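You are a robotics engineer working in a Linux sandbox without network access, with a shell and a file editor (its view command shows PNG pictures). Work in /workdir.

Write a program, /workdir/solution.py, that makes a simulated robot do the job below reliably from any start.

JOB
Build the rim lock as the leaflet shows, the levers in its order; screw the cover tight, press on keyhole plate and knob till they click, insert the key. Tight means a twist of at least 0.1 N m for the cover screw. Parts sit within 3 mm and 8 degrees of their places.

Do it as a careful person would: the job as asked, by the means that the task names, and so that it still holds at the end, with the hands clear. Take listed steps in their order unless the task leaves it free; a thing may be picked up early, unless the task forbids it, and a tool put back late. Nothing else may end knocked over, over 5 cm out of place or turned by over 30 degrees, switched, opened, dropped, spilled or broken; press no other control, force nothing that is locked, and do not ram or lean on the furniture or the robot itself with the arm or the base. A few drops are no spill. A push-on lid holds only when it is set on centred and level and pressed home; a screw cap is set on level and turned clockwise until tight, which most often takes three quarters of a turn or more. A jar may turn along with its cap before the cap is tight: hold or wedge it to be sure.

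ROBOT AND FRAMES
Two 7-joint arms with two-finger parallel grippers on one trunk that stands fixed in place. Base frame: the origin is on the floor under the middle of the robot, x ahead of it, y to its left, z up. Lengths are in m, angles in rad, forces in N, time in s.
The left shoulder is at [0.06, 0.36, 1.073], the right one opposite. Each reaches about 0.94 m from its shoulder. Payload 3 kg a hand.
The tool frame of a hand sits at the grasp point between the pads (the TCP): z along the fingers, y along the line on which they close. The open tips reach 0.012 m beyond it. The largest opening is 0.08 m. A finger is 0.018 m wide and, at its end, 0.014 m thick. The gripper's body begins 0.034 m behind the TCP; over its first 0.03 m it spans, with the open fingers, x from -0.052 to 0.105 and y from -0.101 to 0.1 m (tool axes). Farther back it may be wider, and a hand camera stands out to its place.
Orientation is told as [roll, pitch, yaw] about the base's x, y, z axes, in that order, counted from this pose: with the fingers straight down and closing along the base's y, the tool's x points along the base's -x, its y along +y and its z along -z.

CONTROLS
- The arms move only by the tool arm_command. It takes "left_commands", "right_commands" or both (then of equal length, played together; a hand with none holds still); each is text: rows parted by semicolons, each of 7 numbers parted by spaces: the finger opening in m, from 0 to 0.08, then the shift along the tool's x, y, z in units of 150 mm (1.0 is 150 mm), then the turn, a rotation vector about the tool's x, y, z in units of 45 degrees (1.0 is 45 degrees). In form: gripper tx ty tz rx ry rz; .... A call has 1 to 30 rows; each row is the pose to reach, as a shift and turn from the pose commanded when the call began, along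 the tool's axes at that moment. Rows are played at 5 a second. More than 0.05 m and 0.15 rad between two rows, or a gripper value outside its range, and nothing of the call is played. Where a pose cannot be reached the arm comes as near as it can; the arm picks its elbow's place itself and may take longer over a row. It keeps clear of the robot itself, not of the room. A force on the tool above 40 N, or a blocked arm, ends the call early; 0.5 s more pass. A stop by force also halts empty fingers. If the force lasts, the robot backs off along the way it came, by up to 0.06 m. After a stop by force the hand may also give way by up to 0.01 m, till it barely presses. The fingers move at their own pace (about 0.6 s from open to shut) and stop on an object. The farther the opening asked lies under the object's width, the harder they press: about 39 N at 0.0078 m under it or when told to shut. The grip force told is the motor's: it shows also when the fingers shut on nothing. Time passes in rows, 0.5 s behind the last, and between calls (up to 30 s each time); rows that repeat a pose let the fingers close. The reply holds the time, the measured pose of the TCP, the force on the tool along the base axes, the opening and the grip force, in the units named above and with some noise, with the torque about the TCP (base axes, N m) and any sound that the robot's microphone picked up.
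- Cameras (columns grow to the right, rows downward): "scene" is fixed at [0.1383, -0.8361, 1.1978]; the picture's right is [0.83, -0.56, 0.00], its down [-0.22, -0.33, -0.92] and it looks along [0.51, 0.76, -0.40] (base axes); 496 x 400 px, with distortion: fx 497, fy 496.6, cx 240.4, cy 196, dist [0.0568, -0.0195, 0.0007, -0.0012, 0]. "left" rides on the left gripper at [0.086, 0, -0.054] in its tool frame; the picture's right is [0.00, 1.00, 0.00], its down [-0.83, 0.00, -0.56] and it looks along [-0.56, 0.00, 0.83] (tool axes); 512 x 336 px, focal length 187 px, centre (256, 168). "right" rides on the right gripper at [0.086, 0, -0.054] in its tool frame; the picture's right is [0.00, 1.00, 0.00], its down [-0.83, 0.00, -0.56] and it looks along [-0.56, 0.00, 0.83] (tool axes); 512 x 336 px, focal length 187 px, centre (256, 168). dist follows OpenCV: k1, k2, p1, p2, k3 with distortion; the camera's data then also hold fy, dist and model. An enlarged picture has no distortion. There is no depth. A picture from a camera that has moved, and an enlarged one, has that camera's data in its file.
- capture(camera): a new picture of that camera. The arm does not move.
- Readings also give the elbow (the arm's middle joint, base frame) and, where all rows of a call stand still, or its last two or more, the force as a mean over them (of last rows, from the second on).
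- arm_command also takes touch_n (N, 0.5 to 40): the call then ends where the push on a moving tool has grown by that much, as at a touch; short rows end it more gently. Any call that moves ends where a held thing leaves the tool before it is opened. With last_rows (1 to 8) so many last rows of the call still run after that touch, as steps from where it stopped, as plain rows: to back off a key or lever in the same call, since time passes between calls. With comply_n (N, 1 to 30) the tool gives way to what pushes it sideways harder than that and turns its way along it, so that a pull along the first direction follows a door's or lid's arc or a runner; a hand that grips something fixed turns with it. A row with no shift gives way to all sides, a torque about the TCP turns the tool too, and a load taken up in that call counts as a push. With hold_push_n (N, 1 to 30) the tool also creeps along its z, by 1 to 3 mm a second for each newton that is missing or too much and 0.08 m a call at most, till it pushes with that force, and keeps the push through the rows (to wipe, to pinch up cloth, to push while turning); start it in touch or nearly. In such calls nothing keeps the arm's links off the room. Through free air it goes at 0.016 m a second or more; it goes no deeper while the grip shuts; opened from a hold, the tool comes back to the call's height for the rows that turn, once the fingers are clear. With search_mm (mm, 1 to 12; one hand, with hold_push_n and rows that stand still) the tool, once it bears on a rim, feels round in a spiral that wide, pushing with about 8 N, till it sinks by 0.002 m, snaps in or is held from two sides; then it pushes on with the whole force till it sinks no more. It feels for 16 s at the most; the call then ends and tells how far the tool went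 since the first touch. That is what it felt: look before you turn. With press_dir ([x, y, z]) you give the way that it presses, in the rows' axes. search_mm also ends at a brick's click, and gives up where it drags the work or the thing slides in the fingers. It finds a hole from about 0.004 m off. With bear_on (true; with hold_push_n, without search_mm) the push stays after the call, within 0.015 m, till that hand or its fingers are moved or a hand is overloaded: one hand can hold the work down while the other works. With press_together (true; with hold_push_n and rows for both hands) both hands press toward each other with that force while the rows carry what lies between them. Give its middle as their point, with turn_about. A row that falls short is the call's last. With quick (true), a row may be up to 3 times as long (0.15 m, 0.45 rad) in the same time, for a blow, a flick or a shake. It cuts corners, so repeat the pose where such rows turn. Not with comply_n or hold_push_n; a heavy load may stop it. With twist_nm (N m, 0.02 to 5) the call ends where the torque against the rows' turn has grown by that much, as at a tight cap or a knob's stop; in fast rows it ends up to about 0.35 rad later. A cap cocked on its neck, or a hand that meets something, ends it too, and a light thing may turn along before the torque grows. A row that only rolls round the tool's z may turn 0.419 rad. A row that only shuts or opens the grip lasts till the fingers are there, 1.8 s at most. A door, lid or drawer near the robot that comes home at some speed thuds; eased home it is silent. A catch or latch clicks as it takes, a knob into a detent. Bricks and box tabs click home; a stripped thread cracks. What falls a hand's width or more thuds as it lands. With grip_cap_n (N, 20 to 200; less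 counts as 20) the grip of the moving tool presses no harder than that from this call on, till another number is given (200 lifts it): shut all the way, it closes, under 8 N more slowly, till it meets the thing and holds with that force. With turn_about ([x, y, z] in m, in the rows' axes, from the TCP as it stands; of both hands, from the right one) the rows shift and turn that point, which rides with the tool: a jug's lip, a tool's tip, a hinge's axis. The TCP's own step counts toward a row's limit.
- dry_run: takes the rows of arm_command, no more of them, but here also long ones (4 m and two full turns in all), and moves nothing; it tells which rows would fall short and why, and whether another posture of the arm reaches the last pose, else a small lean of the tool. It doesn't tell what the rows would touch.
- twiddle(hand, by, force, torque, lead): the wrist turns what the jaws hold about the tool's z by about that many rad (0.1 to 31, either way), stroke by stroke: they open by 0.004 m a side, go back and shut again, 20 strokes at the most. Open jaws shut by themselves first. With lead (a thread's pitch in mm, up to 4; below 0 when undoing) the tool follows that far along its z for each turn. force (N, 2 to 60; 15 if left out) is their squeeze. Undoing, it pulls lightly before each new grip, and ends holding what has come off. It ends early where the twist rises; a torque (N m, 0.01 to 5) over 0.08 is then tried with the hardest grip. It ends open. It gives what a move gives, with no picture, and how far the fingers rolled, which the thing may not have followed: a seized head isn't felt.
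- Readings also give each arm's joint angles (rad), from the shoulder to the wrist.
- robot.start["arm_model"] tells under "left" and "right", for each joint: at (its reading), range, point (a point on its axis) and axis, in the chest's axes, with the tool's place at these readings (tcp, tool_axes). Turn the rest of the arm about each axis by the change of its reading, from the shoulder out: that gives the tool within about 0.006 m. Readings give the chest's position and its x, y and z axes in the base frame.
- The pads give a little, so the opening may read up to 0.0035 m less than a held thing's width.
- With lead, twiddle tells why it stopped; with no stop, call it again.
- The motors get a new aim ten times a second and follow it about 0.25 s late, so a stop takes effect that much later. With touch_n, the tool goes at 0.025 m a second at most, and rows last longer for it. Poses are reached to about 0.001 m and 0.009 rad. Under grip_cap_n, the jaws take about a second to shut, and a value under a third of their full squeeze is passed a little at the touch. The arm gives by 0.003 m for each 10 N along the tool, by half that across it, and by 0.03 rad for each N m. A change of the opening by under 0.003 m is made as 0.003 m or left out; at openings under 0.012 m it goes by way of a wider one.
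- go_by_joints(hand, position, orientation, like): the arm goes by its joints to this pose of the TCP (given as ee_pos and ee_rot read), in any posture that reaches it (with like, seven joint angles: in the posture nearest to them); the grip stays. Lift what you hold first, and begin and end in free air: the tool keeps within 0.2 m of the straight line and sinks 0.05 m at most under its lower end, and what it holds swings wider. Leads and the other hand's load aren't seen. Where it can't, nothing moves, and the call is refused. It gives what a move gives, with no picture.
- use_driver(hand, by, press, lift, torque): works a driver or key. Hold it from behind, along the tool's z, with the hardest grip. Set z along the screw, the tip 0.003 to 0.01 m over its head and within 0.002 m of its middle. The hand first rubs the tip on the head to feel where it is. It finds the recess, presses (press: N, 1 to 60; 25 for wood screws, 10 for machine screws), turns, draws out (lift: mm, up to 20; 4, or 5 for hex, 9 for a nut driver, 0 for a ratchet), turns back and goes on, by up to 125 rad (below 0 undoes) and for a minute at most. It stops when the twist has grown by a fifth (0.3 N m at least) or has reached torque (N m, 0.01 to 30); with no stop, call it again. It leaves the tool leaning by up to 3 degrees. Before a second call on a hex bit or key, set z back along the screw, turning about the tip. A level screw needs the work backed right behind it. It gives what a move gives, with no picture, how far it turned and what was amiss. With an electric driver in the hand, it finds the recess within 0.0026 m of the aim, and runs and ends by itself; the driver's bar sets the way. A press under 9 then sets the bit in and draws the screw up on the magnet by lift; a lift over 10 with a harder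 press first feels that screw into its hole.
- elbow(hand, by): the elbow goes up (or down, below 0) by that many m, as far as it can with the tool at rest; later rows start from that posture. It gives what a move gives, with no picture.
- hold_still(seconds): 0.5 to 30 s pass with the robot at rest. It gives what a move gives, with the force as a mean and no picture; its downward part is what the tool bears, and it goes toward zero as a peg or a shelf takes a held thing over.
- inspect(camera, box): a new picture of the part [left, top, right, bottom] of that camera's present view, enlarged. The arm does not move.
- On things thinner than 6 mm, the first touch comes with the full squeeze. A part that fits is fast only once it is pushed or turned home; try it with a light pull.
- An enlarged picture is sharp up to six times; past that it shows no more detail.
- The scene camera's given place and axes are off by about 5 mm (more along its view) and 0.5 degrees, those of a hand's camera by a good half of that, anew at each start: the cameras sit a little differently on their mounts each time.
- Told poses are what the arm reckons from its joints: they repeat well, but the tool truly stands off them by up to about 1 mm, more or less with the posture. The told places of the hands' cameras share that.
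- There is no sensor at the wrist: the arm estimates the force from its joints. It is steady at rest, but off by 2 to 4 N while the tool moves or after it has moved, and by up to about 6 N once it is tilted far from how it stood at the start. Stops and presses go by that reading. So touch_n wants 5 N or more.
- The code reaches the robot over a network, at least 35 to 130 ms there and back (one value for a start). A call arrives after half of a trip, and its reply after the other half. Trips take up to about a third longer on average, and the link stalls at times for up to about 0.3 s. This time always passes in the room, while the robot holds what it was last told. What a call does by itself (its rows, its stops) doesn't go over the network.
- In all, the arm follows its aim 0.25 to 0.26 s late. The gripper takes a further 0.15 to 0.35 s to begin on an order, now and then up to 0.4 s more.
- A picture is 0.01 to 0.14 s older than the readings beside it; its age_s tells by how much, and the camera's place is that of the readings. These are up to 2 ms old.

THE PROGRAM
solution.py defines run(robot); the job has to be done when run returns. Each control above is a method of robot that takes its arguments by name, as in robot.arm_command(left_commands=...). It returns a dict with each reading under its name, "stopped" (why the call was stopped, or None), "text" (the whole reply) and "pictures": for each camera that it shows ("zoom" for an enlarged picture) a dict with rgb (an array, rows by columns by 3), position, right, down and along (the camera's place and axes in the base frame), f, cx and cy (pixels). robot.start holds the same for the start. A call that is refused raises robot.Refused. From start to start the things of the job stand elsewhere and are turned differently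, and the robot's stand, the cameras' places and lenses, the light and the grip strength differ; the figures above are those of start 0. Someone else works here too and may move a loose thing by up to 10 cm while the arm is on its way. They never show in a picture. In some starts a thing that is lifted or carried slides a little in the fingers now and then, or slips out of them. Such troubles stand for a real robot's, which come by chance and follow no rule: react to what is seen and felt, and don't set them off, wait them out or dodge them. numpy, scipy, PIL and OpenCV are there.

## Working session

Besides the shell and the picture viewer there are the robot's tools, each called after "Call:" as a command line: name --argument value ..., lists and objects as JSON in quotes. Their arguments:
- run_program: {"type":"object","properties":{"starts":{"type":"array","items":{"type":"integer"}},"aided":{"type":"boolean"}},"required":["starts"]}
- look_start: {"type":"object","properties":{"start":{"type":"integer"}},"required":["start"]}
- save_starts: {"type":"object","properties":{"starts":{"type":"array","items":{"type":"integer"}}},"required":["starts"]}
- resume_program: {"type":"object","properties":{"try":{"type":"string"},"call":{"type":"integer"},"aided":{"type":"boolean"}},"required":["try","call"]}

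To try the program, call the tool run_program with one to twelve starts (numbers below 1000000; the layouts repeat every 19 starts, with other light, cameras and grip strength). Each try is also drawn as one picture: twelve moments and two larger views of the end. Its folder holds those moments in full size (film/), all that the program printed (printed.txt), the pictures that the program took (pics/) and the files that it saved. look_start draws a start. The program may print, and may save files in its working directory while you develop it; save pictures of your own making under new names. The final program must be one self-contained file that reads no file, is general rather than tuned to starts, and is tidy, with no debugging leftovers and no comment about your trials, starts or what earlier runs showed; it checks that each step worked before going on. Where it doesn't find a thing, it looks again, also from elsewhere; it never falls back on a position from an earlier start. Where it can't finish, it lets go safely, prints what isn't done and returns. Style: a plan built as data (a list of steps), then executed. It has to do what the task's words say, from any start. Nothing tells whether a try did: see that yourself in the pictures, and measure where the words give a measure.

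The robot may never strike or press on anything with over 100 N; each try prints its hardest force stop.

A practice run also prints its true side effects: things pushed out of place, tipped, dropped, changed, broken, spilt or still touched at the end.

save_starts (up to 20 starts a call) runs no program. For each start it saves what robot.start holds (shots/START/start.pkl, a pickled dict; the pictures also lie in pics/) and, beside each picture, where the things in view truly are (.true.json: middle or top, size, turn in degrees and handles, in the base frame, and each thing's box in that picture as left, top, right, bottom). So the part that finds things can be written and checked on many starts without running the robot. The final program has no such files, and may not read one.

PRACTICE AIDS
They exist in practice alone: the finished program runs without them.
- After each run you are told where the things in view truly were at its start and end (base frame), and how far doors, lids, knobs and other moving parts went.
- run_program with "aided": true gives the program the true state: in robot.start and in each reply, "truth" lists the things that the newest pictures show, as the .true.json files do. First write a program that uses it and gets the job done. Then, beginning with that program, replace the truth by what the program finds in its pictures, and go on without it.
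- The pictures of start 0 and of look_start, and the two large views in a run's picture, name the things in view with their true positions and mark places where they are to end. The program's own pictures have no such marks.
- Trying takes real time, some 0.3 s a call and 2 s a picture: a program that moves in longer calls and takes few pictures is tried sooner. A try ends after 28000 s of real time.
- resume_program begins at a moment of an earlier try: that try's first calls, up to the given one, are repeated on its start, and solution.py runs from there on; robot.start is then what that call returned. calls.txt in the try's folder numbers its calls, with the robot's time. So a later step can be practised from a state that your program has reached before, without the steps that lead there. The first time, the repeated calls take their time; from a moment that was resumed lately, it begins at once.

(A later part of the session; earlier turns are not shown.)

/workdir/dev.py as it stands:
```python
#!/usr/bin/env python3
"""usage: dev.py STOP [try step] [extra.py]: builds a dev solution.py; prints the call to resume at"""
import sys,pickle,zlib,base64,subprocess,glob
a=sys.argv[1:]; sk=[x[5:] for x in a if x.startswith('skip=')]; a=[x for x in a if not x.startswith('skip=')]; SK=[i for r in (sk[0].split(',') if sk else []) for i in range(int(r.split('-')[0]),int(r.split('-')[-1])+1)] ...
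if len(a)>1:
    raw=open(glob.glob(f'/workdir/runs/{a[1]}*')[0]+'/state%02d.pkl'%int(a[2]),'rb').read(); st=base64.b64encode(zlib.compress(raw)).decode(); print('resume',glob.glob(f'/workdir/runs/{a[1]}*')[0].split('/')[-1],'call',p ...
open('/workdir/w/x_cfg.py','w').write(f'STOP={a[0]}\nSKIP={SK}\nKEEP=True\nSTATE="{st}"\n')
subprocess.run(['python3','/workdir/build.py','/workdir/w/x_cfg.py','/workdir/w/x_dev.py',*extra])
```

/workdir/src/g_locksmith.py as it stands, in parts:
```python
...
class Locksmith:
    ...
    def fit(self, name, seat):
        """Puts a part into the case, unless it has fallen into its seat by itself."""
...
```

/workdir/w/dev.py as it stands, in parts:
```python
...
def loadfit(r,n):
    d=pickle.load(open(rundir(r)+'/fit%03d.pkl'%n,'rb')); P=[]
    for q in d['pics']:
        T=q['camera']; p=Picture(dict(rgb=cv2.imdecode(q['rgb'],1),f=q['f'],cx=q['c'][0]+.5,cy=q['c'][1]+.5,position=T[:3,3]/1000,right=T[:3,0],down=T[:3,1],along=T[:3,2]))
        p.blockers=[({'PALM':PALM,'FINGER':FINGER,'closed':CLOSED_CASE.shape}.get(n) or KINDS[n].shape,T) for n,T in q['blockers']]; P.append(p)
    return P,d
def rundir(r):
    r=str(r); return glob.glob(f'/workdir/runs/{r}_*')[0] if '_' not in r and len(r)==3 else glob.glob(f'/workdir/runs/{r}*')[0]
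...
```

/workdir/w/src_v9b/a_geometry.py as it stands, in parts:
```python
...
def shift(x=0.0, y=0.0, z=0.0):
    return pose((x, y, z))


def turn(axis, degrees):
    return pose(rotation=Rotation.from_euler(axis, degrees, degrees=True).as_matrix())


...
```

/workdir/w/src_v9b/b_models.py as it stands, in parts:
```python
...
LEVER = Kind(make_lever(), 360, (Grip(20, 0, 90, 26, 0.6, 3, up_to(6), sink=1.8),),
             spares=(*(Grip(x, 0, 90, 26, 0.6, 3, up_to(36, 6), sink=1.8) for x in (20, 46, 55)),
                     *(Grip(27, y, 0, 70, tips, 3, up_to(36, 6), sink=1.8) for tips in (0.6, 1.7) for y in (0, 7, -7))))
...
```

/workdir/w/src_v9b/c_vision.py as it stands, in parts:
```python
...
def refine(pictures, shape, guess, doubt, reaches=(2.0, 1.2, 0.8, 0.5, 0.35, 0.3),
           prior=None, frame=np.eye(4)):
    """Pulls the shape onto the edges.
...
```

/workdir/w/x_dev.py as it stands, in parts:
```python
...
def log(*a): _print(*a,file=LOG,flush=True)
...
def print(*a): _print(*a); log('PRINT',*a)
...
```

```bash
cd /workdir; cat w/t_spot.py; grep -n -A22 "^def loadfit" w/dev.py; cat src/c_vision.py
```

```text
from st import *
import f_lookout
w=state('037_start27',4)
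of=w.lookout.fit_among
def fa(*a):
    f=of(*a)
    if f.share>.4: print('   ',len(a[2]),f.pose[:3,3],round(yaw_of(f.pose)),round(tilt_of(f.pose),1),round(f.share,2),f.count,w.bench.ground_of('cover').settled(a[1],f.pose) is not None)
    return f
w.lookout.fit_among=fa
for n in (7,57):
    P,d=loadfit('037_start27',n); t=time.time()
    pl=w.lookout.spot(P,'cover',(600,930,-320,0))
    if pl:
        g=next(Planner(w.bench,'cover').grasps(w.right,pl[0],w.target_of('cover')),None); print(g and g.lean())
22:def loadfit(r,n):
23-    d=pickle.load(open(rundir(r)+'/fit%03d.pkl'%n,'rb')); P=[]
24-    for q in d['pics']:
25-        T=q['camera']; p=Picture(dict(rgb=cv2.imdecode(q['rgb'],1),f=q['f'],cx=q['c'][0]+.5,cy=q['c'][1]+.5,position=T[:3,3]/1000,right=T[:3,0],down=T[:3,1],along=T[:3,2]))
26-        p.blockers=[({'PALM':PALM,'FINGER':FINGER,'closed':CLOSED_CASE.shape}.get(n) or KINDS[n].shape,T) for n,T in q['blockers']]; P.append(p)
27-    return P,d
28-def rundir(r):
29-    r=str(r); return glob.glob(f'/workdir/runs/{r}_*')[0] if '_' not in r and len(r)==3 else glob.glob(f'/workdir/runs/{r}*')[0]
30-def shape_of(n): return CLOSED_CASE.shape if n=='closed' else next(k.shape for m,k in KINDS.items() if m.endswith(n))
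from a_geometry import *

# ----------------------------------------------------------------------------
# Finding a shape's pose from the edges in pictures
# ----------------------------------------------------------------------------


class Picture:
    """One picture with its camera's pose; `blockers` lists the (shape, pose) pairs in the way."""

    DIRECTIONS = 12
    FAINT = 0.04

    def __init__(self, data, correction=np.eye(4)):
        self.rgb, self.focal = data["rgb"], float(data["f"])
        self.centre = np.array([data["cx"], data["cy"]], np.float32) - 0.5
        axes = Rotation.from_matrix(np.c_[data["right"], data["down"], data["along"]])
        self.told = pose(1000 * np.asarray(data["position"]), axes.as_matrix())
        self.camera = self.told @ correction
        self.blockers = []
        image = cv2.GaussianBlur(np.sqrt(self.rgb.astype(np.float32) + 6), (0, 0), 0.9)
        self.gx = cv2.Sobel(image, cv2.CV_32F, 1, 0, scale=1 / 8)
        self.gy = cv2.Sobel(image, cv2.CV_32F, 0, 1, scale=1 / 8)
        self._distances = None

    def pixels(self, local):
        return self.centre + local[..., :2] * (self.focal / np.maximum(local[..., 2:], 1))

    def project(self, points):
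        return self.pixels(apply(inverse(self.camera), points))

    def inside(self, pixels, border=2):
        size = np.array(self.rgb.shape[1::-1])
        return ((pixels >= border) & (pixels <= size - 1 - border)).all(-1)

    def on_plane(self, pixels, z):
        """Where the rays through these pixels meet the level plane at height z."""
        rays = np.c_[(np.atleast_2d(pixels) - self.centre) / self.focal,
                     np.ones(len(np.atleast_2d(pixels)))] @ self.camera[:3, :3].T
        return self.camera[:3, 3] + rays * ((z - self.camera[2, 3]) / rays[:, 2:])

    def unblocked(self, points, margin=0.5):
        free = self.inside(self.project(points))
        for shape, place in self.blockers:
            back = inverse(place)
            free[free] = ~shape.hides(apply(back, points[free]),
                                      apply(back, self.camera[:3, 3]), margin)
        return free

    def edges_of(self, shape, place):
        """The shape's edge points that show here, and their normals in the picture."""
        shown = shape.seen_from(apply(inverse(place), self.camera[:3, 3]))
        shown = shown[self.unblocked(apply(place, shape.points[shown]))]
        points = shape.points[shown]
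        along = (self.project(apply(place, points + 0.05 * shape.tangents[shown]))
                 - self.project(apply(place, points)))
        length = np.linalg.norm(along, axis=1)
        keep = length > 0.3 * np.max(length, initial=0)
        return points[keep], unit(along[keep]) @ np.array([[0.0, 1.0], [-1.0, 0.0]])

    def nearest_edges(self, pixels, normals, reach):
        """Offset along each normal to the best edge within reach (px), and its strength."""
        steps = np.arange(-int(reach) - 2, int(reach) + 3)
        where = (pixels[:, None] + steps[None, :, None] * normals[:, None]).astype(np.float32)
        gx, gy = (cv2.remap(g, where[..., 0], where[..., 1], cv2.INTER_LINEAR)
                  for g in (self.gx, self.gy))
        nx, ny = normals[:, 0, None, None], normals[:, 1, None, None]
        across = np.linalg.norm(gx * nx + gy * ny, axis=2)
        along = np.linalg.norm(gx * ny - gy * nx, axis=2)[:, 1:-1]
        before, here, after = across[:, :-2], across[:, 1:-1], across[:, 2:]
        peak = (here > before) & (here >= after) & (here > self.FAINT) & (along < 0.6 * here)
        offset = steps[1:-1] + 0.5 * (before - after) / np.minimum(before - 2 * here + after, -1e-6)
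        strength = np.where(peak, here / (here + 0.15), 0)
        best = (strength * np.exp(-2 * (offset / (reach + 1)) ** 2)).argmax(1)
        rows = np.arange(len(pixels))
        return offset[rows, best], strength[rows, best]

    def edge_distances(self):
        """For each direction, a map of the distance (px) to the nearest edge of that direction."""
        if self._distances is None:
            xx, yy, xy = ((a * b).sum(2) for a, b in
                          ((self.gx, self.gx), (self.gy, self.gy), (self.gx, self.gy)))
            angle = 0.5 * np.arctan2(2 * xy, xx - yy)
            size = np.sqrt(0.5 * (xx + yy + np.hypot(xx - yy, 2 * xy)))
            floor = max(0.09, 3.5 * float(np.median(size)))
            dx, dy = ((400 * size * f(angle)).astype(np.int16) for f in (np.cos, np.sin))
            edges = cv2.Canny(dx, dy, 400 * floor, 640 * floor, L2gradient=True) > 0
            maps = []
            for k in range(self.DIRECTIONS):
                fits = edges & (np.abs(wrap(np.degrees(angle) - 180 * k / self.DIRECTIONS, 180)) < 16)
                maps.append(cv2.distanceTransform((~fits).astype(np.uint8), cv2.DIST_L2, 3))
            self._distances = np.minimum(maps, 1000)
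        return self._distances


def resampled(source, target, size):
    """A picture as another lens at the same place would show it, and which pixels it covers."""
    scale = target["f"] / source["f"]
    offset = [target[key] - scale * source[key] + (scale - 1) / 2 for key in ("cx", "cy")]
    mapping = np.c_[scale * np.eye(2), offset]
    rgb = source["rgb"].astype(np.float32)
    covered = cv2.warpAffine(np.ones(rgb.shape[:2], np.uint8), mapping, size, flags=cv2.INTER_NEAREST)
    return cv2.warpAffine(rgb, mapping, size, borderMode=cv2.BORDER_REPLICATE), covered > 0


def grid(*spans):
    """All shifts on a grid; each span is (reach, step) for one axis."""
    axes = [np.arange(-(reach // step), reach // step + 1) * step for reach, step in spans]
    shifts = np.stack(np.meshgrid(*axes, indexing="ij"), -1).reshape(-1, len(spans))
    return np.pad(shifts, ((0, 0), (0, 3 - len(spans))))


def edge_support(picture, shape, place, shifts, slack):
    """For each shift of the place: how many of the shape's edge points meet an edge, and of how many."""
    points, normals = picture.edges_of(shape, place)
    total = len(points)
    if not total:
        return np.zeros(len(shifts)), 0
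    maps = picture.edge_distances()
    local = apply(inverse(picture.camera) @ place, points).astype(np.float32)
    moves = (shifts @ picture.camera[:3, :3]).astype(np.float32)
    which = np.round(np.arctan2(normals[:, 1], normals[:, 0]) / np.pi * len(maps)).astype(int) % len(maps)
    spread = max(1.0, slack * picture.focal / np.median(local[:, 2]))
    support, kept = np.zeros(len(shifts)), np.arange(len(shifts))
    for count in (24, 160):
        some = np.unique(np.linspace(0, total - 1, count).astype(int))
        pixels = np.rint(picture.pixels(local[some] + moves[kept, None])).astype(np.int32)
        u = np.clip(pixels[..., 0], 0, maps.shape[2] - 1)
        v = np.clip(pixels[..., 1], 0, maps.shape[1] - 1)
        near = 1 / (1 + (maps[which[some], v, u] / spread) ** 2) ** 2
        mean = np.where((u == pixels[..., 0]) & (v == pixels[..., 1]), near, 0.15).mean(1)
        support[kept] = mean * (0.8 if count == 24 else 1)
        kept = kept[np.argsort(-mean)[:150 + len(shifts) // 30]]
    return support * total, total


def best_guesses(pictures, shape, places, shifts, slack, count=4):
    """Tries every shift (base axes) of every place; gives the best poses that differ."""
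    scores = np.zeros((len(places), len(shifts)), np.float32)
    for row, place in enumerate(places):
        support, totals = zip(*(edge_support(picture, shape, place, shifts, slack) for picture in pictures))
        scores[row] = sum(support) / (sum(totals) + 10)
    guesses = []
    probe = shape.corners[:: 1 + len(shape.corners) // 20]
    for index in np.argsort(-scores, axis=None)[:100 * count]:
        row, column = np.unravel_index(index, scores.shape)
        guess = pose(shifts[column]) @ places[row]
        if all(np.abs(apply(guess, probe) - apply(other, probe)).max() > 2.5 * slack
               for other in guesses):
            guesses.append(guess)
        if len(guesses) == count:
            break
    return guesses


class Fit:
    """A fitted pose; `share` is the part of the expected edges that was found."""

    def __init__(self, place, share, count):
        self.pose, self.share, self.count = place, share, count
        self.score = share * count / (count + 20)


def refine(pictures, shape, guess, doubt, reaches=(2.0, 1.2, 0.8, 0.5, 0.35, 0.3),
           prior=None, frame=np.eye(4)):
    """Pulls the shape onto the edges.

    `doubt` gives the spread (mm, degrees) round the prior pose, along and about the axes of
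    `frame`, which is given in the shape's frame.
    """
    anchor = (guess if prior is None else prior) @ frame
    stiffness = 1 / np.r_[doubt[:3], np.radians(doubt[3:])] ** 2
    place, back = guess @ frame, inverse(frame)
    share, count = 0.0, 0
    for reach in reaches:
        slopes, misses, weights, limits = [], [], [], []
        for picture in pictures:
            points, normals = picture.edges_of(shape, place @ back)
            if not len(points):
                continue
            points = apply(back, points)
            view = inverse(picture.camera) @ place
            local = apply(view, points)
            scale = picture.focal / local[:, 2]
            offset, strength = picture.nearest_edges(picture.pixels(local), normals,
                                                     max(1.0, reach * np.median(scale)))
            pull = np.c_[normals, -(normals * local[:, :2]).sum(1) / local[:, 2]] @ view[:3, :3]
            slopes.append(np.c_[pull, np.cross(points, pull)])
            misses.append(offset / scale)
            weights.append(strength / (0.2 ** 2 + (1.0 / scale) ** 2))
            limits.append(np.maximum(reach, 1.5 / scale))
        if not slopes:
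            return Fit(guess, 0.0, 0)
        slope, miss, weight, limit = map(np.concatenate, (slopes, misses, weights, limits))
        weight *= min(1, 60 / max(np.count_nonzero(weight), 1))
        drift, step = to_vector(inverse(anchor) @ place), np.zeros(6)
        for _ in range(5):
            trust = weight / (1 + ((miss - slope @ step) / (0.4 * limit)) ** 2) ** 2
            step = np.linalg.solve(slope.T @ (slope * trust[:, None]) + np.diag(stiffness),
                                   slope.T @ (trust * miss) - stiffness * drift)
        place = place @ from_vector(step)
        found = (weight > 0) & (np.abs(miss - slope @ step) < 0.7 * limit)
        share, count = found.mean(), int(found.sum())
    return Fit(place @ back, share, count)


def best_fit(pictures, shape, guesses, doubt, favour=0.0, **options):
    """The best of the fits from these guesses; another has to beat the first one's score by `favour`."""
    fits = [refine(pictures, shape, guess, doubt, **options) for guess in guesses]
    return max(fits, key=lambda fit: fit.score + favour * (fit is fits[0]))


def search(picture, kind, area, heights, rests=(np.eye(4),), count=6):
    """Fits of a kind of thing anywhere in an area (x0, x1, y0, y1), the best first."""
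    shape = kind.shape
    slack = float(np.clip(shape.radius / 14, 1.5, 6))
    step = np.degrees(2 * slack / shape.radius)
    cells = np.maximum(np.round(np.diff(area)[::2] / max(170, 2.5 * shape.radius)), 1).astype(int)
    reach = np.diff(area)[::2] / cells / 2
    shifts = grid((reach[0] + slack, 1.5 * slack), (reach[1] + slack, 1.5 * slack))
    places = []
    for rest in rests:
        period = kind.period if tilt_of(rest) % 180 < 1 else 360
        yaws = np.linspace(0, period, int(period / step) + 1, endpoint=False)
        centred = shift(*-apply(rest, shape.middle)[:2]) @ rest
        places += [flat(area[0] + (2 * i + 1) * reach[0], area[2] + (2 * j + 1) * reach[1], z, yaw) @ centred
                   for i in range(cells[0]) for j in range(cells[1]) for z in heights for yaw in yaws]
    reaches = (2 * slack, 1.5 * slack, slack, 1.2, 0.8, 0.6)
    fits = [refine([picture], shape, guess, [10, 10, 0.5, 0.2, 0.2, 10], reaches, frame=level_frame(guess))
            for guess in best_guesses([picture], shape, places, shifts, slack, count)]
    return sorted(fits, key=lambda fit: -fit.score)


def level_frame(place):
    """The base's axes, told in the frame of a thing at this pose."""
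    return pose(rotation=place[:3, :3].T)
```

```bash
cd /workdir; for r in runs/041_start65 runs/040_start6?; do echo == $r; grep -n "PRINT\|TRUE.*lever\|^STEP" $r/log.txt | cut -c1-150 | grep -A14 -m1 -B3 "slipped" | head -24; done; grep -n "TRUE green\|PRINT" runs/041_start69/log.txt | cut -c1-140 | head -30
```

```text
== runs/041_start65
393:    TRUE yellow lever [745. -97. 754.] -91.0 1
401:STEP 12 fit lever 3 real 950 cpu 54 {'arm_command': 755, 'inspect': 118, 'capture': 5}
410:    TRUE green lever [682.  88. 753.] -98.0 18
412:PRINT fit lever 3: the green lever slipped out of the right hand
441:PRINT fit lever 3: the green lever was not found
469:PRINT fit lever 3: the green lever was not found
497:PRINT fit lever 3: the green lever was not found
525:PRINT fit lever 3: the green lever was not found
553:PRINT fit lever 3: the green lever was not found
581:PRINT fit lever 3: the green lever was not found
609:PRINT fit lever 3: the green lever was not found
610:PRINT FAILED 12
611:STEP 13 fit lever 4 real 1192 cpu 113 {'arm_command': 854, 'inspect': 184, 'capture': 22}
621:    TRUE blue lever [609.  19. 769.] -90.0 0
623:    TRUE blue lever [609.  18. 750.] -90.0 0
625:    TRUE blue lever [610.  19. 743.] -90.0 0
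640:    TRUE blue lever [744. -97. 784.] -91.0 1
642:    TRUE blue lever [744. -97. 780.] -91.0 1
== runs/040_start60
182:    TRUE red lever [678.  19. 742.] -105.0 0
195:    TRUE red lever [753. -27. 785.] -98.0 0
198:    TRUE red lever [753. -26. 767.] -98.0 34
201:PRINT fit lever 1: the red lever slipped out of the right hand
230:PRINT fit lever 1: the red lever was not found
259:PRINT fit lever 1: the red lever was not found
291:PRINT fit lever 1: the red lever was not found
292:PRINT FAILED 10
293:STEP 11 fit lever 2 real 444 cpu 60 {'arm_command': 307, 'inspect': 58, 'capture': 11}
304:    TRUE yellow lever [678.  19. 769.] -105.0 0
306:    TRUE yellow lever [678.  20. 749.] -105.0 0
308:    TRUE yellow lever [678.  20. 742.] -105.0 0
321:    TRUE red lever [785. -41. 761.] -156.0 30
322:    TRUE yellow lever [748. -59. 784.] -98.0 0
325:    TRUE yellow lever [743. -54. 763.] -89.0 33
328:PRINT fit lever 2: the yellow lever slipped out of the right hand
361:PRINT fit lever 2: the yellow lever was not found
362:PRINT CRASH ^^^^^
== runs/040_start61
136:PRINT fit lever 1: the red lever is not where it was
179:    TRUE red lever [750. -29. 784.] -88.0 2
182:    TRUE red lever [751. -29. 764.] -89.0 23
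185:PRINT fit lever 1: the red lever slipped out of the right hand
219:PRINT fit lever 1: the red lever was not found
251:PRINT fit lever 1: the red lever was not found
252:PRINT FAILED 10
253:STEP 11 fit lever 2 real 408 cpu 54 {'arm_command': 284, 'inspect': 52, 'capture': 10}
262:    TRUE yellow lever [735. 245. 757.] -75.0 0
264:PRINT fit lever 2: the yellow lever slipped out of the left hand
332:    TRUE yellow lever [661.   8. 773.] -89.0 1
334:    TRUE yellow lever [661.   9. 749.] -89.0 1
336:    TRUE yellow lever [661.   8. 743.] -89.0 1
348:PRINT CRASH ^^^^^
359:PRINT FAILED 11
== runs/040_start62
142:    TRUE red lever [670.  20. 743.] -90.0 0
156:    TRUE red lever [753. -53. 784.] -93.0 1
159:    TRUE red lever [753. -53. 772.] -94.0 6
162:PRINT fit lever 1: the red lever slipped out of the right hand
205:    TRUE red lever [ 750. -107.  784.] -94.0 0
207:    TRUE red lever [ 750. -107.  779.] -94.0 0
214:    TRUE red lever [ 751. -108.  776.] -94.0 0
218:    TRUE red lever [ 751. -108.  750.] -94.0 0
226:STEP 11 fit lever 2 real 446 cpu 43 {'arm_command': 344, 'inspect': 45, 'capture': 5}
237:    TRUE yellow lever [670.  19. 770.] -91.0 0
239:    TRUE yellow lever [670.  19. 750.] -91.0 0
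241:    TRUE yellow lever [670.  18. 743.] -91.0 0
255:    TRUE yellow lever [754. -68. 784.] -94.0 0
258:    TRUE yellow lever [754. -69. 767.] -88.0 45
261:PRINT fit lever 2: the yellow lever slipped out of the right hand
294:PRINT fit lever 2: the yellow lever was not found
295:PRINT CRASH ^^^^^
306:PRINT FAILED 11
== runs/040_start63
109:    TRUE red lever [677.  39. 742.] -120.0 0
122:    TRUE red lever [756. -20. 784.] -101.0 0
125:    TRUE red lever [756. -21. 763.] -101.0 21
128:PRINT fit lever 1: the red lever slipped out of the right hand
173:    TRUE red lever [679.  41. 789.] -120.0 2
175:    TRUE red lever [679.  41. 751.] -120.0 2
177:    TRUE red lever [679.  41. 744.] -120.0 2
180:    TRUE red lever [680.  41. 741.] -121.0 0
192:    TRUE red lever [743. -85. 784.] -102.0 0
194:    TRUE red lever [743. -85. 779.] -102.0 0
204:    TRUE red lever [743. -84. 751.] -101.0 0
212:STEP 11 fit lever 2 real 419 cpu 36 {'arm_command': 321, 'inspect': 49, 'capture': 6}
222:    TRUE yellow lever [677.  39. 770.] -120.0 0
224:    TRUE yellow lever [678.  38. 750.] -120.0 0
226:    TRUE yellow lever [678.  39. 742.] -120.0 0
239:    TRUE yellow lever [752. -39. 784.] -101.0 0
242:    TRUE yellow lever [753. -37. 764.] -100.0 38
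245:PRINT fit lever 2: the yellow lever slipped out of the right hand
7:    TRUE green lever [613. 162. 757.] -93.0 0
410:    TRUE green lever [681.  72. 741.] -96.0 180
412:PRINT fit lever 3: the green lever slipped out of the right hand
455:    TRUE green lever [729. -65. 784.] -95.0 180
457:    TRUE green lever [729. -65. 780.] -95.0 180
469:    TRUE green lever [728. -65. 756.] -94.0 180
987:PRINT fit the key: the right arm was stopped on its way
991:PRINT fit the key: the right arm was stopped on its way
995:PRINT fit the key: the right arm was stopped on its way
1041:PRINT fit the knob: the knob is not where it was
```

```bash
cd /workdir; sed -n 401,442p runs/041_start65/log.txt | cut -c1-190; sed -n 403,470p runs/041_start69/log.txt | cut -c1-170; for r in runs/040_start6?; do grep -n -A6 "slipped" $r/log.txt | grep -m2 "fit[0-9]" | cut -c1-60;  done; head -21 w/dev.py; sed -n 30,60p w/dev.py
```

```text
STEP 12 fit lever 3 real 950 cpu 54 {'arm_command': 755, 'inspect': 118, 'capture': 5}
  #365 arm_com l rows=18  p=[578.3 429.8 930.8] w=79.9 F=[-0.6 -0.5 -0.7] t=593 left_mean force: [-0.43, -0.19, -0.59] | right_mean force: [1.15, 0.37, 0.18]
  #366 arm_com r rows=13  p=[620.  145.  848.7] w=26.6 F=[ 0.7 -0.4 -0.9] t=596 left_mean force: [-0.21, 0.04, -0.59] | right_mean force: [0.23, 0.13, -0.86]
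  #367 arm_com r rows=1  p=[620.  144.9 848.7] w=37.7 F=[ 0.6 -0.4 -1. ] t=597 left_mean force: [-0.24, 0.2, -0.87] | right_mean force: [0.65, -0.4, -0.92]
  #368 arm_com r rows=11 {'touch_n': 12} p=[620.2 145.4 798.9] w=37.7 F=[ 0.6 -0.2 -0.2] t=600 
  fit77 check lever p=[621.21 163.58 756.31] yaw -95.4 tilt 0.1 share 0.82 n 287 d0=[0.89 0.54 0.32] [0.   0.09 0.11]
  #370 arm_com r rows=3  p=[620.6 144.3 783.3] w=37.7 F=[-0.2  1.1  0.6] t=602 
  #371 arm_com r rows=11 {'touch_n': 7.0} p=[620.1 144.  766.7] w=37.7 F=[ 0.   0.3 -0.8] t=604 
  #372 arm_com r rows=1  p=[620.1 143.9 766.8] w=24.7 F=[ 0.   0.3 -0.6] t=606 left_mean force: [-0.05, 0.44, -0.86] | right_mean force: [0.05, 0.3, -0.76]
    TRUE green lever [682.  88. 753.] -98.0 18
  #373 arm_com r rows=13  p=[723.1  51.3 794.7] w=0.0 F=[ 0.6  0.1 -0.5] t=608 stopped in row 7 (right hand): the held thing left the tool; the commanded pose is now the measured one
PRINT fit lever 3: the green lever slipped out of the right hand
  #374 arm_com r rows=12  p=[704.9 -29.1 955.2] w=0.0 F=[ 2.1 -0.5 -1.1] t=611 left_mean force: [-0.42, 1.01, -0.15] | right_mean force: [1.56, -0.75, -1.25]
  #375 arm_com r rows=1  p=[705.  -29.1 955.2] w=79.9 F=[ 2.  -0.5 -1.1] t=612 left_mean force: [-0.39, 0.91, -0.13] | right_mean force: [2.05, -0.5, -1.13]
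  #383 arm_com r rows=14  p=[650.9  22.5 955.4] w=79.9 F=[ 1.4  0.  -1.9] t=616 left_mean force: [-0.17, 0.78, -0.02] | right_mean force: [1.36, 0.13, -1.63]
  fit78 fit_among lever p=[744.19 -69.36 755.09] yaw -90.1 tilt 0.8 share 0.81 n 435 d0=[ 0.17 -0.1   0.08] [0.6  0.47 0.19]
  fit79 fit_among lever p=[736.96 150.96 758.74] yaw -95.9 tilt 0.6 share 0.77 n 530 d0=[1.08 0.16 0.71] [ 0.26 -0.55 -0.73]
  fit80 fit_among lever p=[736.96 150.96 758.74] yaw -95.9 tilt 0.6 share 0.77 n 530 d0=[1.07 0.24 0.71] [ 0.26 -0.54 -0.87]
  fit81 fit_among lever p=[736.97 150.92 758.77] yaw -96.0 tilt 0.6 share 0.77 n 530 d0=[ 0.62 -0.69  0.77] [ 0.26 -0.56  0.91]
  fit82 fit_among lever p=[736.97 150.91 758.77] yaw -96.0 tilt 0.6 share 0.77 n 530 d0=[ 0.6  -0.72  0.77] [ 0.27 -0.56  1.02]
  fit83 fit_among lever p=[685.1  111.89 761.72] yaw -97.6 tilt 3.1 share 0.41 n 324 d0=[ 0.85 -0.2   0.71] [-0.7   3.01 -0.43]
  fit84 fit_among lever p=[685.62 113.08 756.8 ] yaw -98.5 tilt 2.3 share 0.41 n 326 d0=[0.54 0.71 1.79] [-0.43  2.21 -1.13]
  fit85 fit_among lever p=[740.18 172.38 737.  ] yaw -94.9 tilt 0.0 share 0.00 n 0 d0=[ 0. -0.  0.] [0. 0. 0.]
  fit86 fit_among lever p=[685.09 115.98 746.71] yaw -98.1 tilt 0.8 share 0.41 n 255 d0=[-0.02  0.59  3.71] [-0.55  0.59 -0.71]
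  fit87 fit_among lever p=[747.83 -68.08 737.  ] yaw -90.2 tilt 0.0 share 0.00 n 0 d0=[ 0.  0. -0.] [-0.  0.  0.]
  fit88 fit_among lever p=[744.21 -69.37 755.06] yaw -90.2 tilt 0.8 share 0.81 n 438 d0=[-1.09 -1.56  3.05] [0.64 0.49 1.73]
  fit89 fit_among lever p=[685.35 113.46 756.21] yaw -98.1 tilt 2.2 share 0.36 n 291 d0=[1.1  1.31 2.71] [-0.65  2.09 -0.75]
  fit90 fit_among lever p=[736.96 150.94 758.76] yaw -95.9 tilt 0.6 share 0.77 n 531 d0=[ 0.32 -0.58  0.74] [ 0.24 -0.56 -0.18]
  fit91 fit_among lever p=[744.19 -69.36 755.09] yaw -90.1 tilt 0.8 share 0.81 n 435 d0=[-0.03  0.12  0.08] [0.59 0.47 0.08]
  fit92 fit_among lever p=[736.95 150.91 758.79] yaw -96.0 tilt 0.6 share 0.77 n 530 d0=[-0.19 -0.2   0.78] [ 0.25 -0.53  0.12]
  fit93 fit_among lever p=[744.19 -69.37 755.09] yaw -90.2 tilt 0.7 share 0.81 n 436 d0=[-0.78  0.62 -1.42] [0.57 0.43 1.67]
  fit94 fit_among lever p=[744.19 -69.36 755.09] yaw -90.2 tilt 0.8 share 0.81 n 435 d0=[-0.17  0.9   0.09] [0.59 0.47 0.  ]
  fit95 fit_among lever p=[757.95 -76.18 737.  ] yaw -91.0 tilt 0.0 share 0.00 n 0 d0=[0. 0. 0.] [ 0. -0.  0.]
  fit96 fit_among lever p=[686.69 113.12 756.6 ] yaw -102.8 tilt 2.1 share 0.31 n 248 d0=[-0.35 -0.73  0.1 ] [0.53 2.08 0.9 ]
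  fit97 fit_among lever p=[691.21 117.97 749.65] yaw -104.7 tilt 1.7 share 0.33 n 251 d0=[ 1.15 -0.01  0.65] [ 0.16  1.67 -0.28]
  fit98 fit_among lever p=[684.96 115.35 751.96] yaw -97.7 tilt 3.8 share 0.43 n 324 d0=[ 0.05 -0.9   1.45] [0.01 3.81 1.18]
  fit99 fit_among lever p=[690.15 115.84 748.69] yaw -103.9 tilt 1.1 share 0.32 n 228 d0=[ 0.26 -1.57  2.69] [0.29 1.08 1.75]
  fit100 fit_among lever p=[689.64 116.   750.89] yaw -103.4 tilt 3.1 share 0.33 n 249 d0=[-1.12 -0.19  3.39] [0.18 3.1  0.07]
  fit101 fit_among lever p=[750.12 162.14 737.  ] yaw -94.8 tilt 0.0 share 0.00 n 0 d0=[ 0. -0.  0.] [-0.  0.  0.]
  fit102 fit_among lever p=[744.2  -69.36 755.08] yaw -90.1 tilt 0.8 share 0.81 n 436 d0=[ 0.31 -0.63  1.01] [0.49 0.33 0.61]
PRINT fit lever 3: the green lever was not found
  #391 arm_com r rows=10  p=[630.6  66.8 975.7] w=79.9 F=[ 0.5 -0.4 -1.8] t=625 left_mean force: [-0.48, 0.85, -0.19] | right_mean force: [0.48, -0.3, -1.67]
  #352 arm_com r rows=13  p=[615.5 169.4 849.7] w=27.6 F=[ 0.3 -0.3  0.5] t=604 left_mean force: [-0.36, -0.59, -0.67] | right_mean force: [0.62, 0.46, 0.46]
  #353 arm_com r rows=1  p=[615.6 169.3 849.8] w=32.6 F=[ 0.2 -0.3  0.5] t=605 left_mean force: [-0.36, -0.56, -0.76] | right_mean force: [0.27, -0.25, 0.62]
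  #354 arm_com r rows=12 {'touch_n': 12} p=[615.6 169.6 798.7] w=32.6 F=[ 1.  -1.1  0.2] t=608 
  fit72 check lever p=[614.86 189.83 756.35] yaw -93.0 tilt 0.1 share 0.80 n 280 d0=[-0.81 -0.8   0.32] [0.01 0.09 0.25]
  #356 arm_com r rows=3  p=[615.1 169.7 782.7] w=32.6 F=[ 0.4  0.4 -0.1] t=610 
  #357 arm_com r rows=10 {'touch_n': 7.0} p=[615.1 169.6 767.5] w=32.6 F=[0.1 0.7 0.4] t=612 
  #358 arm_com r rows=1  p=[615.2 169.6 767.6] w=25.0 F=[0.3 0.5 0.6] t=614 left_mean force: [-0.01, -0.12, -0.79] | right_mean force: [0.16, 0.55, 0.36]
    TRUE green lever [681.  72. 741.] -96.0 180
  #359 arm_com r rows=12  p=[690.2  19.8 793.5] w=0.0 F=[0.3 0.3 0. ] t=616 stopped in row 7 (right hand): the held thing left the tool; the commanded pose is now the mea
PRINT fit lever 3: the green lever slipped out of the right hand
  #360 arm_com r rows=12  p=[671.2 -60.1 955.2] w=0.0 F=[ 1.4 -0.2  0.7] t=618 left_mean force: [-0.02, 0.07, -0.32] | right_mean force: [0.94, -0.22, 0.31]
  #361 arm_com r rows=1  p=[671.2 -60.1 955.2] w=79.9 F=[ 1.4 -0.2  0.6] t=620 left_mean force: [-0.09, 0.11, -0.16] | right_mean force: [1.38, -0.17, 0.65]
  #369 arm_com r rows=14  p=[617.5  -7.5 955.1] w=79.9 F=[ 0.  -0.5  0.5] t=624 
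  fit73 fit_among lever p=[683.79  97.8  743.23] yaw -96.3 tilt 1.2 share 0.68 n 526 d0=[ 0.6  -0.04  0.22] [-0.81 -0.87 -0.45]
  fit74 fit_among lever p=[730.05 -37.74 755.21] yaw -95.5 tilt 1.3 share 0.67 n 495 d0=[ 0.21 -0.03  0.21] [ 1.16 -0.44 -0.19]
  fit75 fit_among lever p=[729.94 181.21 759.45] yaw -93.4 tilt 0.2 share 0.70 n 547 d0=[ 0.09  0.27 -0.07] [ 0.04 -0.19 -0.6 ]
  fit76 fit_among lever p=[729.95 181.2  759.46] yaw -93.4 tilt 0.2 share 0.69 n 546 d0=[-0.14 -0.21 -0.05] [ 0.02 -0.19  0.49]
  fit77 fit_among lever p=[729.95 181.2  759.46] yaw -93.4 tilt 0.2 share 0.70 n 547 d0=[-0.15 -0.36 -0.05] [ 0.03 -0.19  0.92]
  fit78 fit_among lever p=[683.73  97.72 743.32] yaw -96.3 tilt 1.2 share 0.69 n 529 d0=[-0.77  0.96 -1.18] [-0.74 -0.93 -0.55]
  fit79 fit_among lever p=[734.56 -31.94 737.  ] yaw -94.6 tilt 0.0 share 0.00 n 0 d0=[ 0. -0.  0.] [-0. -0.  0.]
  fit80 fit_among lever p=[678.67  97.3  744.38] yaw -91.0 tilt 2.3 share 0.41 n 330 d0=[ 0.14  0.63 -0.12] [-2.07 -0.99 -1.08]
  fit81 fit_among lever p=[683.68  97.63 743.44] yaw -96.3 tilt 1.2 share 0.67 n 515 d0=[-1.93  1.93 -2.56] [-0.73 -0.97 -0.68]
  fit82 fit_among lever p=[725.76 113.9  759.9 ] yaw 86.2 tilt 0.1 share 0.37 n 294 d0=[-1.03  0.27  0.39] [-0.01  0.14 -0.26]
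  fit83 fit_among lever p=[732.59 -39.04 745.78] yaw -95.5 tilt 0.2 share 0.23 n 8 d0=[ 0.3   0.61 -0.22] [ 0.04 -0.16  0.22]
  fit84 fit_among lever p=[729.88 181.23 759.44] yaw -82.2 tilt 1.3 share 0.31 n 251 d0=[ 1.57 -1.44  1.44] [-1.32 -0.19  0.87]
  fit85 fit_among lever p=[683.79  97.79 743.23] yaw -96.3 tilt 1.2 share 0.68 n 527 d0=[ 0.13 -0.19  0.23] [-0.79 -0.9  -0.28]
  fit86 fit_among lever p=[683.79  97.79 743.23] yaw -96.3 tilt 1.2 share 0.68 n 527 d0=[ 0.11 -0.18  0.23] [-0.79 -0.89 -0.24]
  fit87 fit_among lever p=[730.05 -37.74 755.21] yaw -95.5 tilt 1.3 share 0.67 n 495 d0=[ 0.03 -0.03  0.21] [ 1.15 -0.43 -0.5 ]
  fit88 fit_among lever p=[729.94 181.2  759.46] yaw -93.4 tilt 0.2 share 0.70 n 547 d0=[-0.12  0.03 -0.07] [ 0.02 -0.19 -0.19]
  fit89 fit_among lever p=[729.92 181.19 759.48] yaw -93.3 tilt 0.2 share 0.69 n 544 d0=[-0.24  0.68 -0.02] [ 0.04 -0.15 -1.21]
  fit90 fit_among lever p=[729.92 181.18 759.47] yaw -93.4 tilt 0.2 share 0.70 n 548 d0=[-0.27  0.53 -0.03] [ 0.05 -0.17 -0.44]
  fit91 fit_among lever p=[744.98 -40.29 737.  ] yaw -95.5 tilt 0.0 share 0.00 n 0 d0=[-0.  0.  0.] [ 0.  0. -0.]
  fit92 fit_among lever p=[730.05 -37.75 755.22] yaw -95.6 tilt 1.3 share 0.67 n 495 d0=[-1.18  0.82 -1.28] [ 1.18 -0.51  0.79]
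  fit93 fit_among lever p=[683.83  97.85 743.15] yaw -96.3 tilt 1.2 share 0.68 n 528 d0=[ 1.04 -0.03  1.65] [-0.82 -0.85 -0.37]
  fit94 fit_among lever p=[729.98 -37.75 755.31] yaw -95.4 tilt 1.2 share 0.67 n 496 d0=[-0.49  3.69 -1.19] [ 1.17 -0.3  -4.11]
  fit95 fit_among lever p=[738.53 -40.68 737.  ] yaw -88.8 tilt 0.0 share 0.00 n 0 d0=[0. 0. 0.] [-0.  0. -0.]
  fit96 fit_among lever p=[683.86  97.77 743.17] yaw -96.5 tilt 1.3 share 0.67 n 520 d0=[ 0.81 -2.17  0.16] [-0.83 -1.03  3.4 ]
  fit97 fit_among lever p=[730.03 -37.74 755.24] yaw -95.5 tilt 1.2 share 0.67 n 493 d0=[0.32 0.59 0.26] [ 1.17 -0.65 -0.88]
  fit98 fit_among lever p=[729.94 181.2  759.46] yaw -93.4 tilt 0.2 share 0.70 n 548 d0=[-0.02  0.02 -0.02] [-0.01 -0.01 -0.02]
  fit99 fit_among lever p=[729.95 181.2  759.45] yaw -93.4 tilt 0.2 share 0.69 n 546 d0=[0.01 0.01 0.  ] [-0.01 -0.01 -0.02]
  fit100 fit_among lever p=[729.94 181.2  759.46] yaw -93.4 tilt 0.2 share 0.69 n 546 d0=[-0.   -0.01 -0.01] [ 0.01 -0.    0.03]
  fit101 fit_among lever p=[729.95 181.2  759.45] yaw -93.4 tilt 0.2 share 0.70 n 548 d0=[-0.    0.01 -0.01] [-0.01 -0.01 -0.01]
  #377 arm_com r rows=10  p=[671.   70.5 848.9] w=79.9 F=[1.  0.3 0.7] t=636 
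  #379 arm_com r rows=16  p=[678.6  60.9 849.6] w=79.9 F=[0.4 0.4 0.5] t=640 left_mean force: [1.17, 0.07, -1.04] | right_mean force: [0.41, 0.24, 0.49]
  fit102 confirm lever p=[684.38  98.31 740.81] yaw -95.6 tilt 0.8 share 0.61 n 484 d0=[-0.65  0.57  0.66] [1.17 1.58 0.69]
  #381 arm_com r rows=8  p=[683.3  78.  849.7] w=79.9 F=[ 0.4 -0.1 -0.9] t=643 left_mean force: [1.02, 0.19, -0.97] | right_mean force: [0.56, 0.08, -0.84]
  #382 arm_com r rows=1  p=[683.3  78.  849.7] w=32.6 F=[ 0.5 -0.1 -1.1] t=645 left_mean force: [1.03, 0.21, -0.98] | right_mean force: [0.47, -0.06, -0.97]
  #383 arm_com r rows=15 {'touch_n': 12} p=[683.3  78.3 783. ] w=32.6 F=[0.9 0.8 1.3] t=648 
  fit103 check lever p=[684.25  99.34 740.34] yaw -96.0 tilt 0.6 share 0.76 n 268 d0=[-1.01 -0.23 -0.42] [-0.02 -0.16 -0.37]
  #385 arm_com r rows=3  p=[682.5  79.3 766.8] w=32.6 F=[ 0.7 -0.8  0. ] t=650 
  #386 arm_com r rows=10 {'touch_n': 7.0} p=[682.7  79.  752.3] w=32.6 F=[0.1 0.3 2.4] t=652 
  #387 arm_com r rows=1  p=[682.4  79.2 752.2] w=25.0 F=[-0.3 -0.2  3.4] t=654 left_mean force: [1.1, -0.08, -0.78] | right_mean force: [-0.11, -0.11, 3.18]
    TRUE green lever [729. -65. 784.] -95.0 180
  #388 arm_com r rows=10  p=[729.9 -57.6 794.5] w=25.0 F=[0.6 0.3 0.4] t=656 left_mean force: [0.67, 0.05, -0.7] | right_mean force: [0.85, -0.15, 0.24]
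    TRUE green lever [729. -65. 780.] -95.0 180
  #389 arm_com r rows=2 {'touch_n': 12} p=[729.6 -57.6 790.3] w=25.0 F=[ 1.2  0.4 -0.6] t=657 
  #390 arm_com l rows=18  p=[574.4 146.4 851.6] w=79.9 F=[-1.  -0.6 -1. ] t=661 
  fit104 view_lock case p=[742.76 -60.28 743.11] yaw -94.6 tilt 0.3 share 0.77 n 582 d0=[-0.09  0.07  0.24] [-0.03  0.01  0.02]
  fit105 view_lock case p=[742.81 -58.87 742.64] yaw -94.4 tilt 0.1 share 0.73 n 782 d0=[-1.4  -0.06 -0.48] [ 0.08 -0.27  0.21]
  fit106 in_hand lever p=[731.46 -37.28 777.92] yaw -94.6 tilt 0.4 share 0.63 n 318 d0=[ 0.06  0.26 -0.13] [ 0.04 -0.02  0.11]
  #395 arm_com r rows=3  p=[729.3 -57.8 787.3] w=25.0 F=[ 0.5  0.2 -0.3] t=664 
  #396 arm_com r rows=3  p=[729.  -57.4 788.3] w=25.0 F=[ 1.3  1.  -0.1] t=666 
  #397 arm_com r rows=3  p=[728.4 -57.4 787.2] w=25.0 F=[1.1 0.5 0.3] t=667 
  #398 arm_com r rows=3  p=[728.6 -58.2 787.5] w=25.0 F=[ 1.1  0.9 -0.5] t=668 
  #399 arm_com r rows=3  p=[728.5 -57.  787.2] w=25.0 F=[ 1.4 -0.2 -0.3] t=669 
  #400 arm_com r rows=3  p=[728.6 -58.  788.4] w=25.0 F=[0.9 0.  0.5] t=671 
    TRUE green lever [728. -65. 756.] -94.0 180
  #401 arm_com r rows=14 {'touch_n': 7.0} p=[728.6 -57.8 767.1] w=25.0 F=[-0.2 -1.6  4.4] t=674 
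205-  fit50 fit_among lever p=[751.23 159.19 758.34] yaw -94
206-  fit51 fit_among lever p=[751.24 159.11 758.39] yaw -94
190-  fit49 fit_among lever p=[638.96 158.91 756.81] yaw -79
191-  fit50 fit_among lever p=[739.22 -34.55 739.18] yaw 91.
166-  fit20 fit_among lever p=[754.55 -26.35 766.84] yaw -93
167-  fit21 fit_among lever p=[754.48 -26.34 766.91] yaw -93
132-  fit16 fit_among lever p=[760.09   3.6  769.33] yaw -10
133-  fit17 fit_among lever p=[761.29   4.56 764.7 ] yaw -10
import sys,pickle,json,glob,time; sys.path.insert(0,'/workdir/src')
from h_plan import *
np.set_printoptions(suppress=True,linewidth=170,precision=2)
def pad(L,ax):
    m=max(i.shape[1-ax] for i in L)
    return np.concatenate([np.pad(i,[(0,m-i.shape[0]) if ax==1 else (0,0),(0,m-i.shape[1]) if ax==0 else (0,0),(0,0)]) for i in L],ax)
def show(im,w=1500,name='v'):
    k=min(1,w/im.shape[1],1400/im.shape[0]); cv2.imwrite(f'/workdir/w/{name}.png',cv2.resize(im,None,fx=k,fy=k,interpolation=cv2.INTER_AREA))
def bgr(p): return np.ascontiguousarray((255*(p.rgb[:,:,::-1]/255.)**0.75).astype(np.uint8))
def load(d):
    T=d['told']; p=Picture(dict(rgb=d['rgb'],f=d['f'],cx=d['c'][0]+.5,cy=d['c'][1]+.5,position=T[:3,3]/1000,right=T[:3,0],down=T[:3,1],along=T[:3,2]),d['D'])
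    p.tool=p.told@inverse(MOUNT); p.blockers=fingers_at(p.tool,d['width']); return p
def draw(p,sh,O,im=None,col=(0,0,255)):
    if im is None: im=bgr(p)
    for q in p.project(apply(O,p.edges_of(sh,O)[0])): cv2.circle(im,tuple((q*8).round().astype(int)),6,col,-1,cv2.LINE_AA,3)
    return im
def truth(s):
    d={}
    for f in glob.glob(f'/workdir/shots/{s%19}/pics/*.true.json'):
        for t in json.load(open(f))['things']: d[t['name']]=t
    return d
def shape_of(n): return CLOSED_CASE.shape if n=='closed' else next(k.shape for m,k in KINDS.items() if m.endswith(n))
```

```bash
cd /workdir; sed -n 228,279p src/b_models.py; sed -n 313,326p src/g_locksmith.py; cat > w/t_flip.py <<'E'
from dev import *
import re
OVER=shift(z=3)@turn('x',180)
rows=[]
for r in ['041_start69','041_start65','041_start64','041_start70','041_start79','041_start81','040_start62','040_start63']:
    for l in open(rundir(r)+'/log.txt'):
        m=re.match(r'  fit(\d+) (check|confirm|in_hand) lever',l)
        if not m: continue
        P,d=loadfit(r,int(m.group(1))); T=d['pose']
        f=[refine(P,LEVER.shape,g,[1,1,.5,.5,.5,1],reaches=(0.8,0.5,0.35,0.3)) for g in (T,T@OVER)]
        rows.append((m.group(2),f[1].share-f[0].share,r,m.group(1),f[0].share,f[1].share))
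for k in('check','confirm','in_hand'):
    R=sorted((x for x in rows if x[0]==k),key=lambda x:-x[1]); print(k,len(R),'median %.3f'%np.median([x[1] for x in R]))
    for x in R[:5]: print('  %.3f %s %s %.2f %.2f'%x[1:])
E
cd w; time python3 t_flip.py
```

```text
    leans: tuple = up_to(21)
    round: bool = False
    sink: float = 0.0
    rest: np.ndarray = field(default_factory=pose)

    def tool(self, flip, lean):
        """The tool's pose in the part's frame; it leans about the closing direction, camera up."""
        angle, depth = np.radians(max(abs(lean), 1e-6)), self.level - self.tips
        chord = min(2 * TIP_HALF / np.cos(angle), 2 * depth / np.sin(2 * angle))
        side = 1 if lean >= 0 else -1
        corner = side * (chord / 2 - depth * np.tan(angle))
        return (inverse(self.rest) @ flat(self.x, self.y, self.tips, self.across - 90 + flip) @ DOWN
                @ shift(x=-corner) @ turn("y", lean) @ shift(side * TIP_HALF, 0, -TIP_REACH))

    def toppled(self, rest):
        """The like grips on the part as it lies in another pose."""
        change = rest @ inverse(self.rest)
        closing = (change @ turn("z", self.across))[:3, 0]
        if self.round and tilt_of(rest) < 160:
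            closing = unit(np.cross(rest[:3, 2], (0, 0, 1)))
        if abs(closing[2]) > 0.3:
            return []
        across, grips = np.degrees(np.arctan2(closing[1], closing[0])), []
        for rise in (0, 2, 4):
            x, y, level = apply(change, (self.x, self.y, self.level + rise))
            grips += [Grip(x, y, across, self.width, tips, level, range(-42, 13, 3), self.round, rest=rest)
                      for tips in sorted({max(level - depth, 0.6) for depth in (9, 7, 5)})]
        return grips


@dataclass
class Kind:
    """A kind of thing, carried by its `grips` or else by its `spares`, and slid by its `handles`.

    It looks alike every `period` degrees of yaw (0: at any yaw). It may topple onto its `sides`,
    given as (tilt, spin); from a tilt of `tips_back` it falls onto its base, if it `stands` at all.
    A `vague` shape lets false poses score that much more than the true one.
    """
    shape: Shape
    period: float = 360.0
    grips: tuple = ()
    handles: tuple = ()
    sides: tuple = ()
    spares: tuple = ()
    shows_yaw: bool = True
    stands: bool = True
    tips_back: float = 25.0
    vague: float = 0.0

    def height(self):
        return self.shape.corners[:, 2].max()

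                return Planner(self.bench, name).hand_over(arm, self.right, self.bench.pose(name),
                                                           self.target_of(name), rest)

            if tilt_of(rest) < 135 and choose():
                self.park(self.other(arm))
                self.take(arm, name, choose)
                self.lay_down(self.grasp.target, 8)
                if not is_toppled(rest):
                    self.bench.loose[name] = self.grasp.target @ inverse(rest)
                return True
        return False

    def fetch(self, name):
        """Gets a part into the right hand, by way of a free place on the table where that is plainer."""
check 76 median -0.134
  0.000 041_start69 103 0.75 0.75
  -0.065 041_start81 190 0.68 0.62
  -0.071 041_start79 87 0.69 0.61
  -0.092 041_start79 88 0.73 0.63
  -0.095 041_start65 69 0.77 0.67
confirm 4 median -0.070
  0.119 041_start69 102 0.60 0.72
  -0.051 041_start81 172 0.64 0.59
  -0.089 040_start62 49 0.62 0.53
  -0.089 040_start63 45 0.73 0.64
in_hand 32 median -0.137
  0.018 041_start69 106 0.72 0.74
  -0.077 041_start79 83 0.77 0.69
  -0.083 041_start79 60 0.73 0.64
  -0.086 041_start79 75 0.80 0.72
  -0.094 041_start79 68 0.72 0.62
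real	0m8.577s
user	0m6.924s
sys	0m0.190s
```

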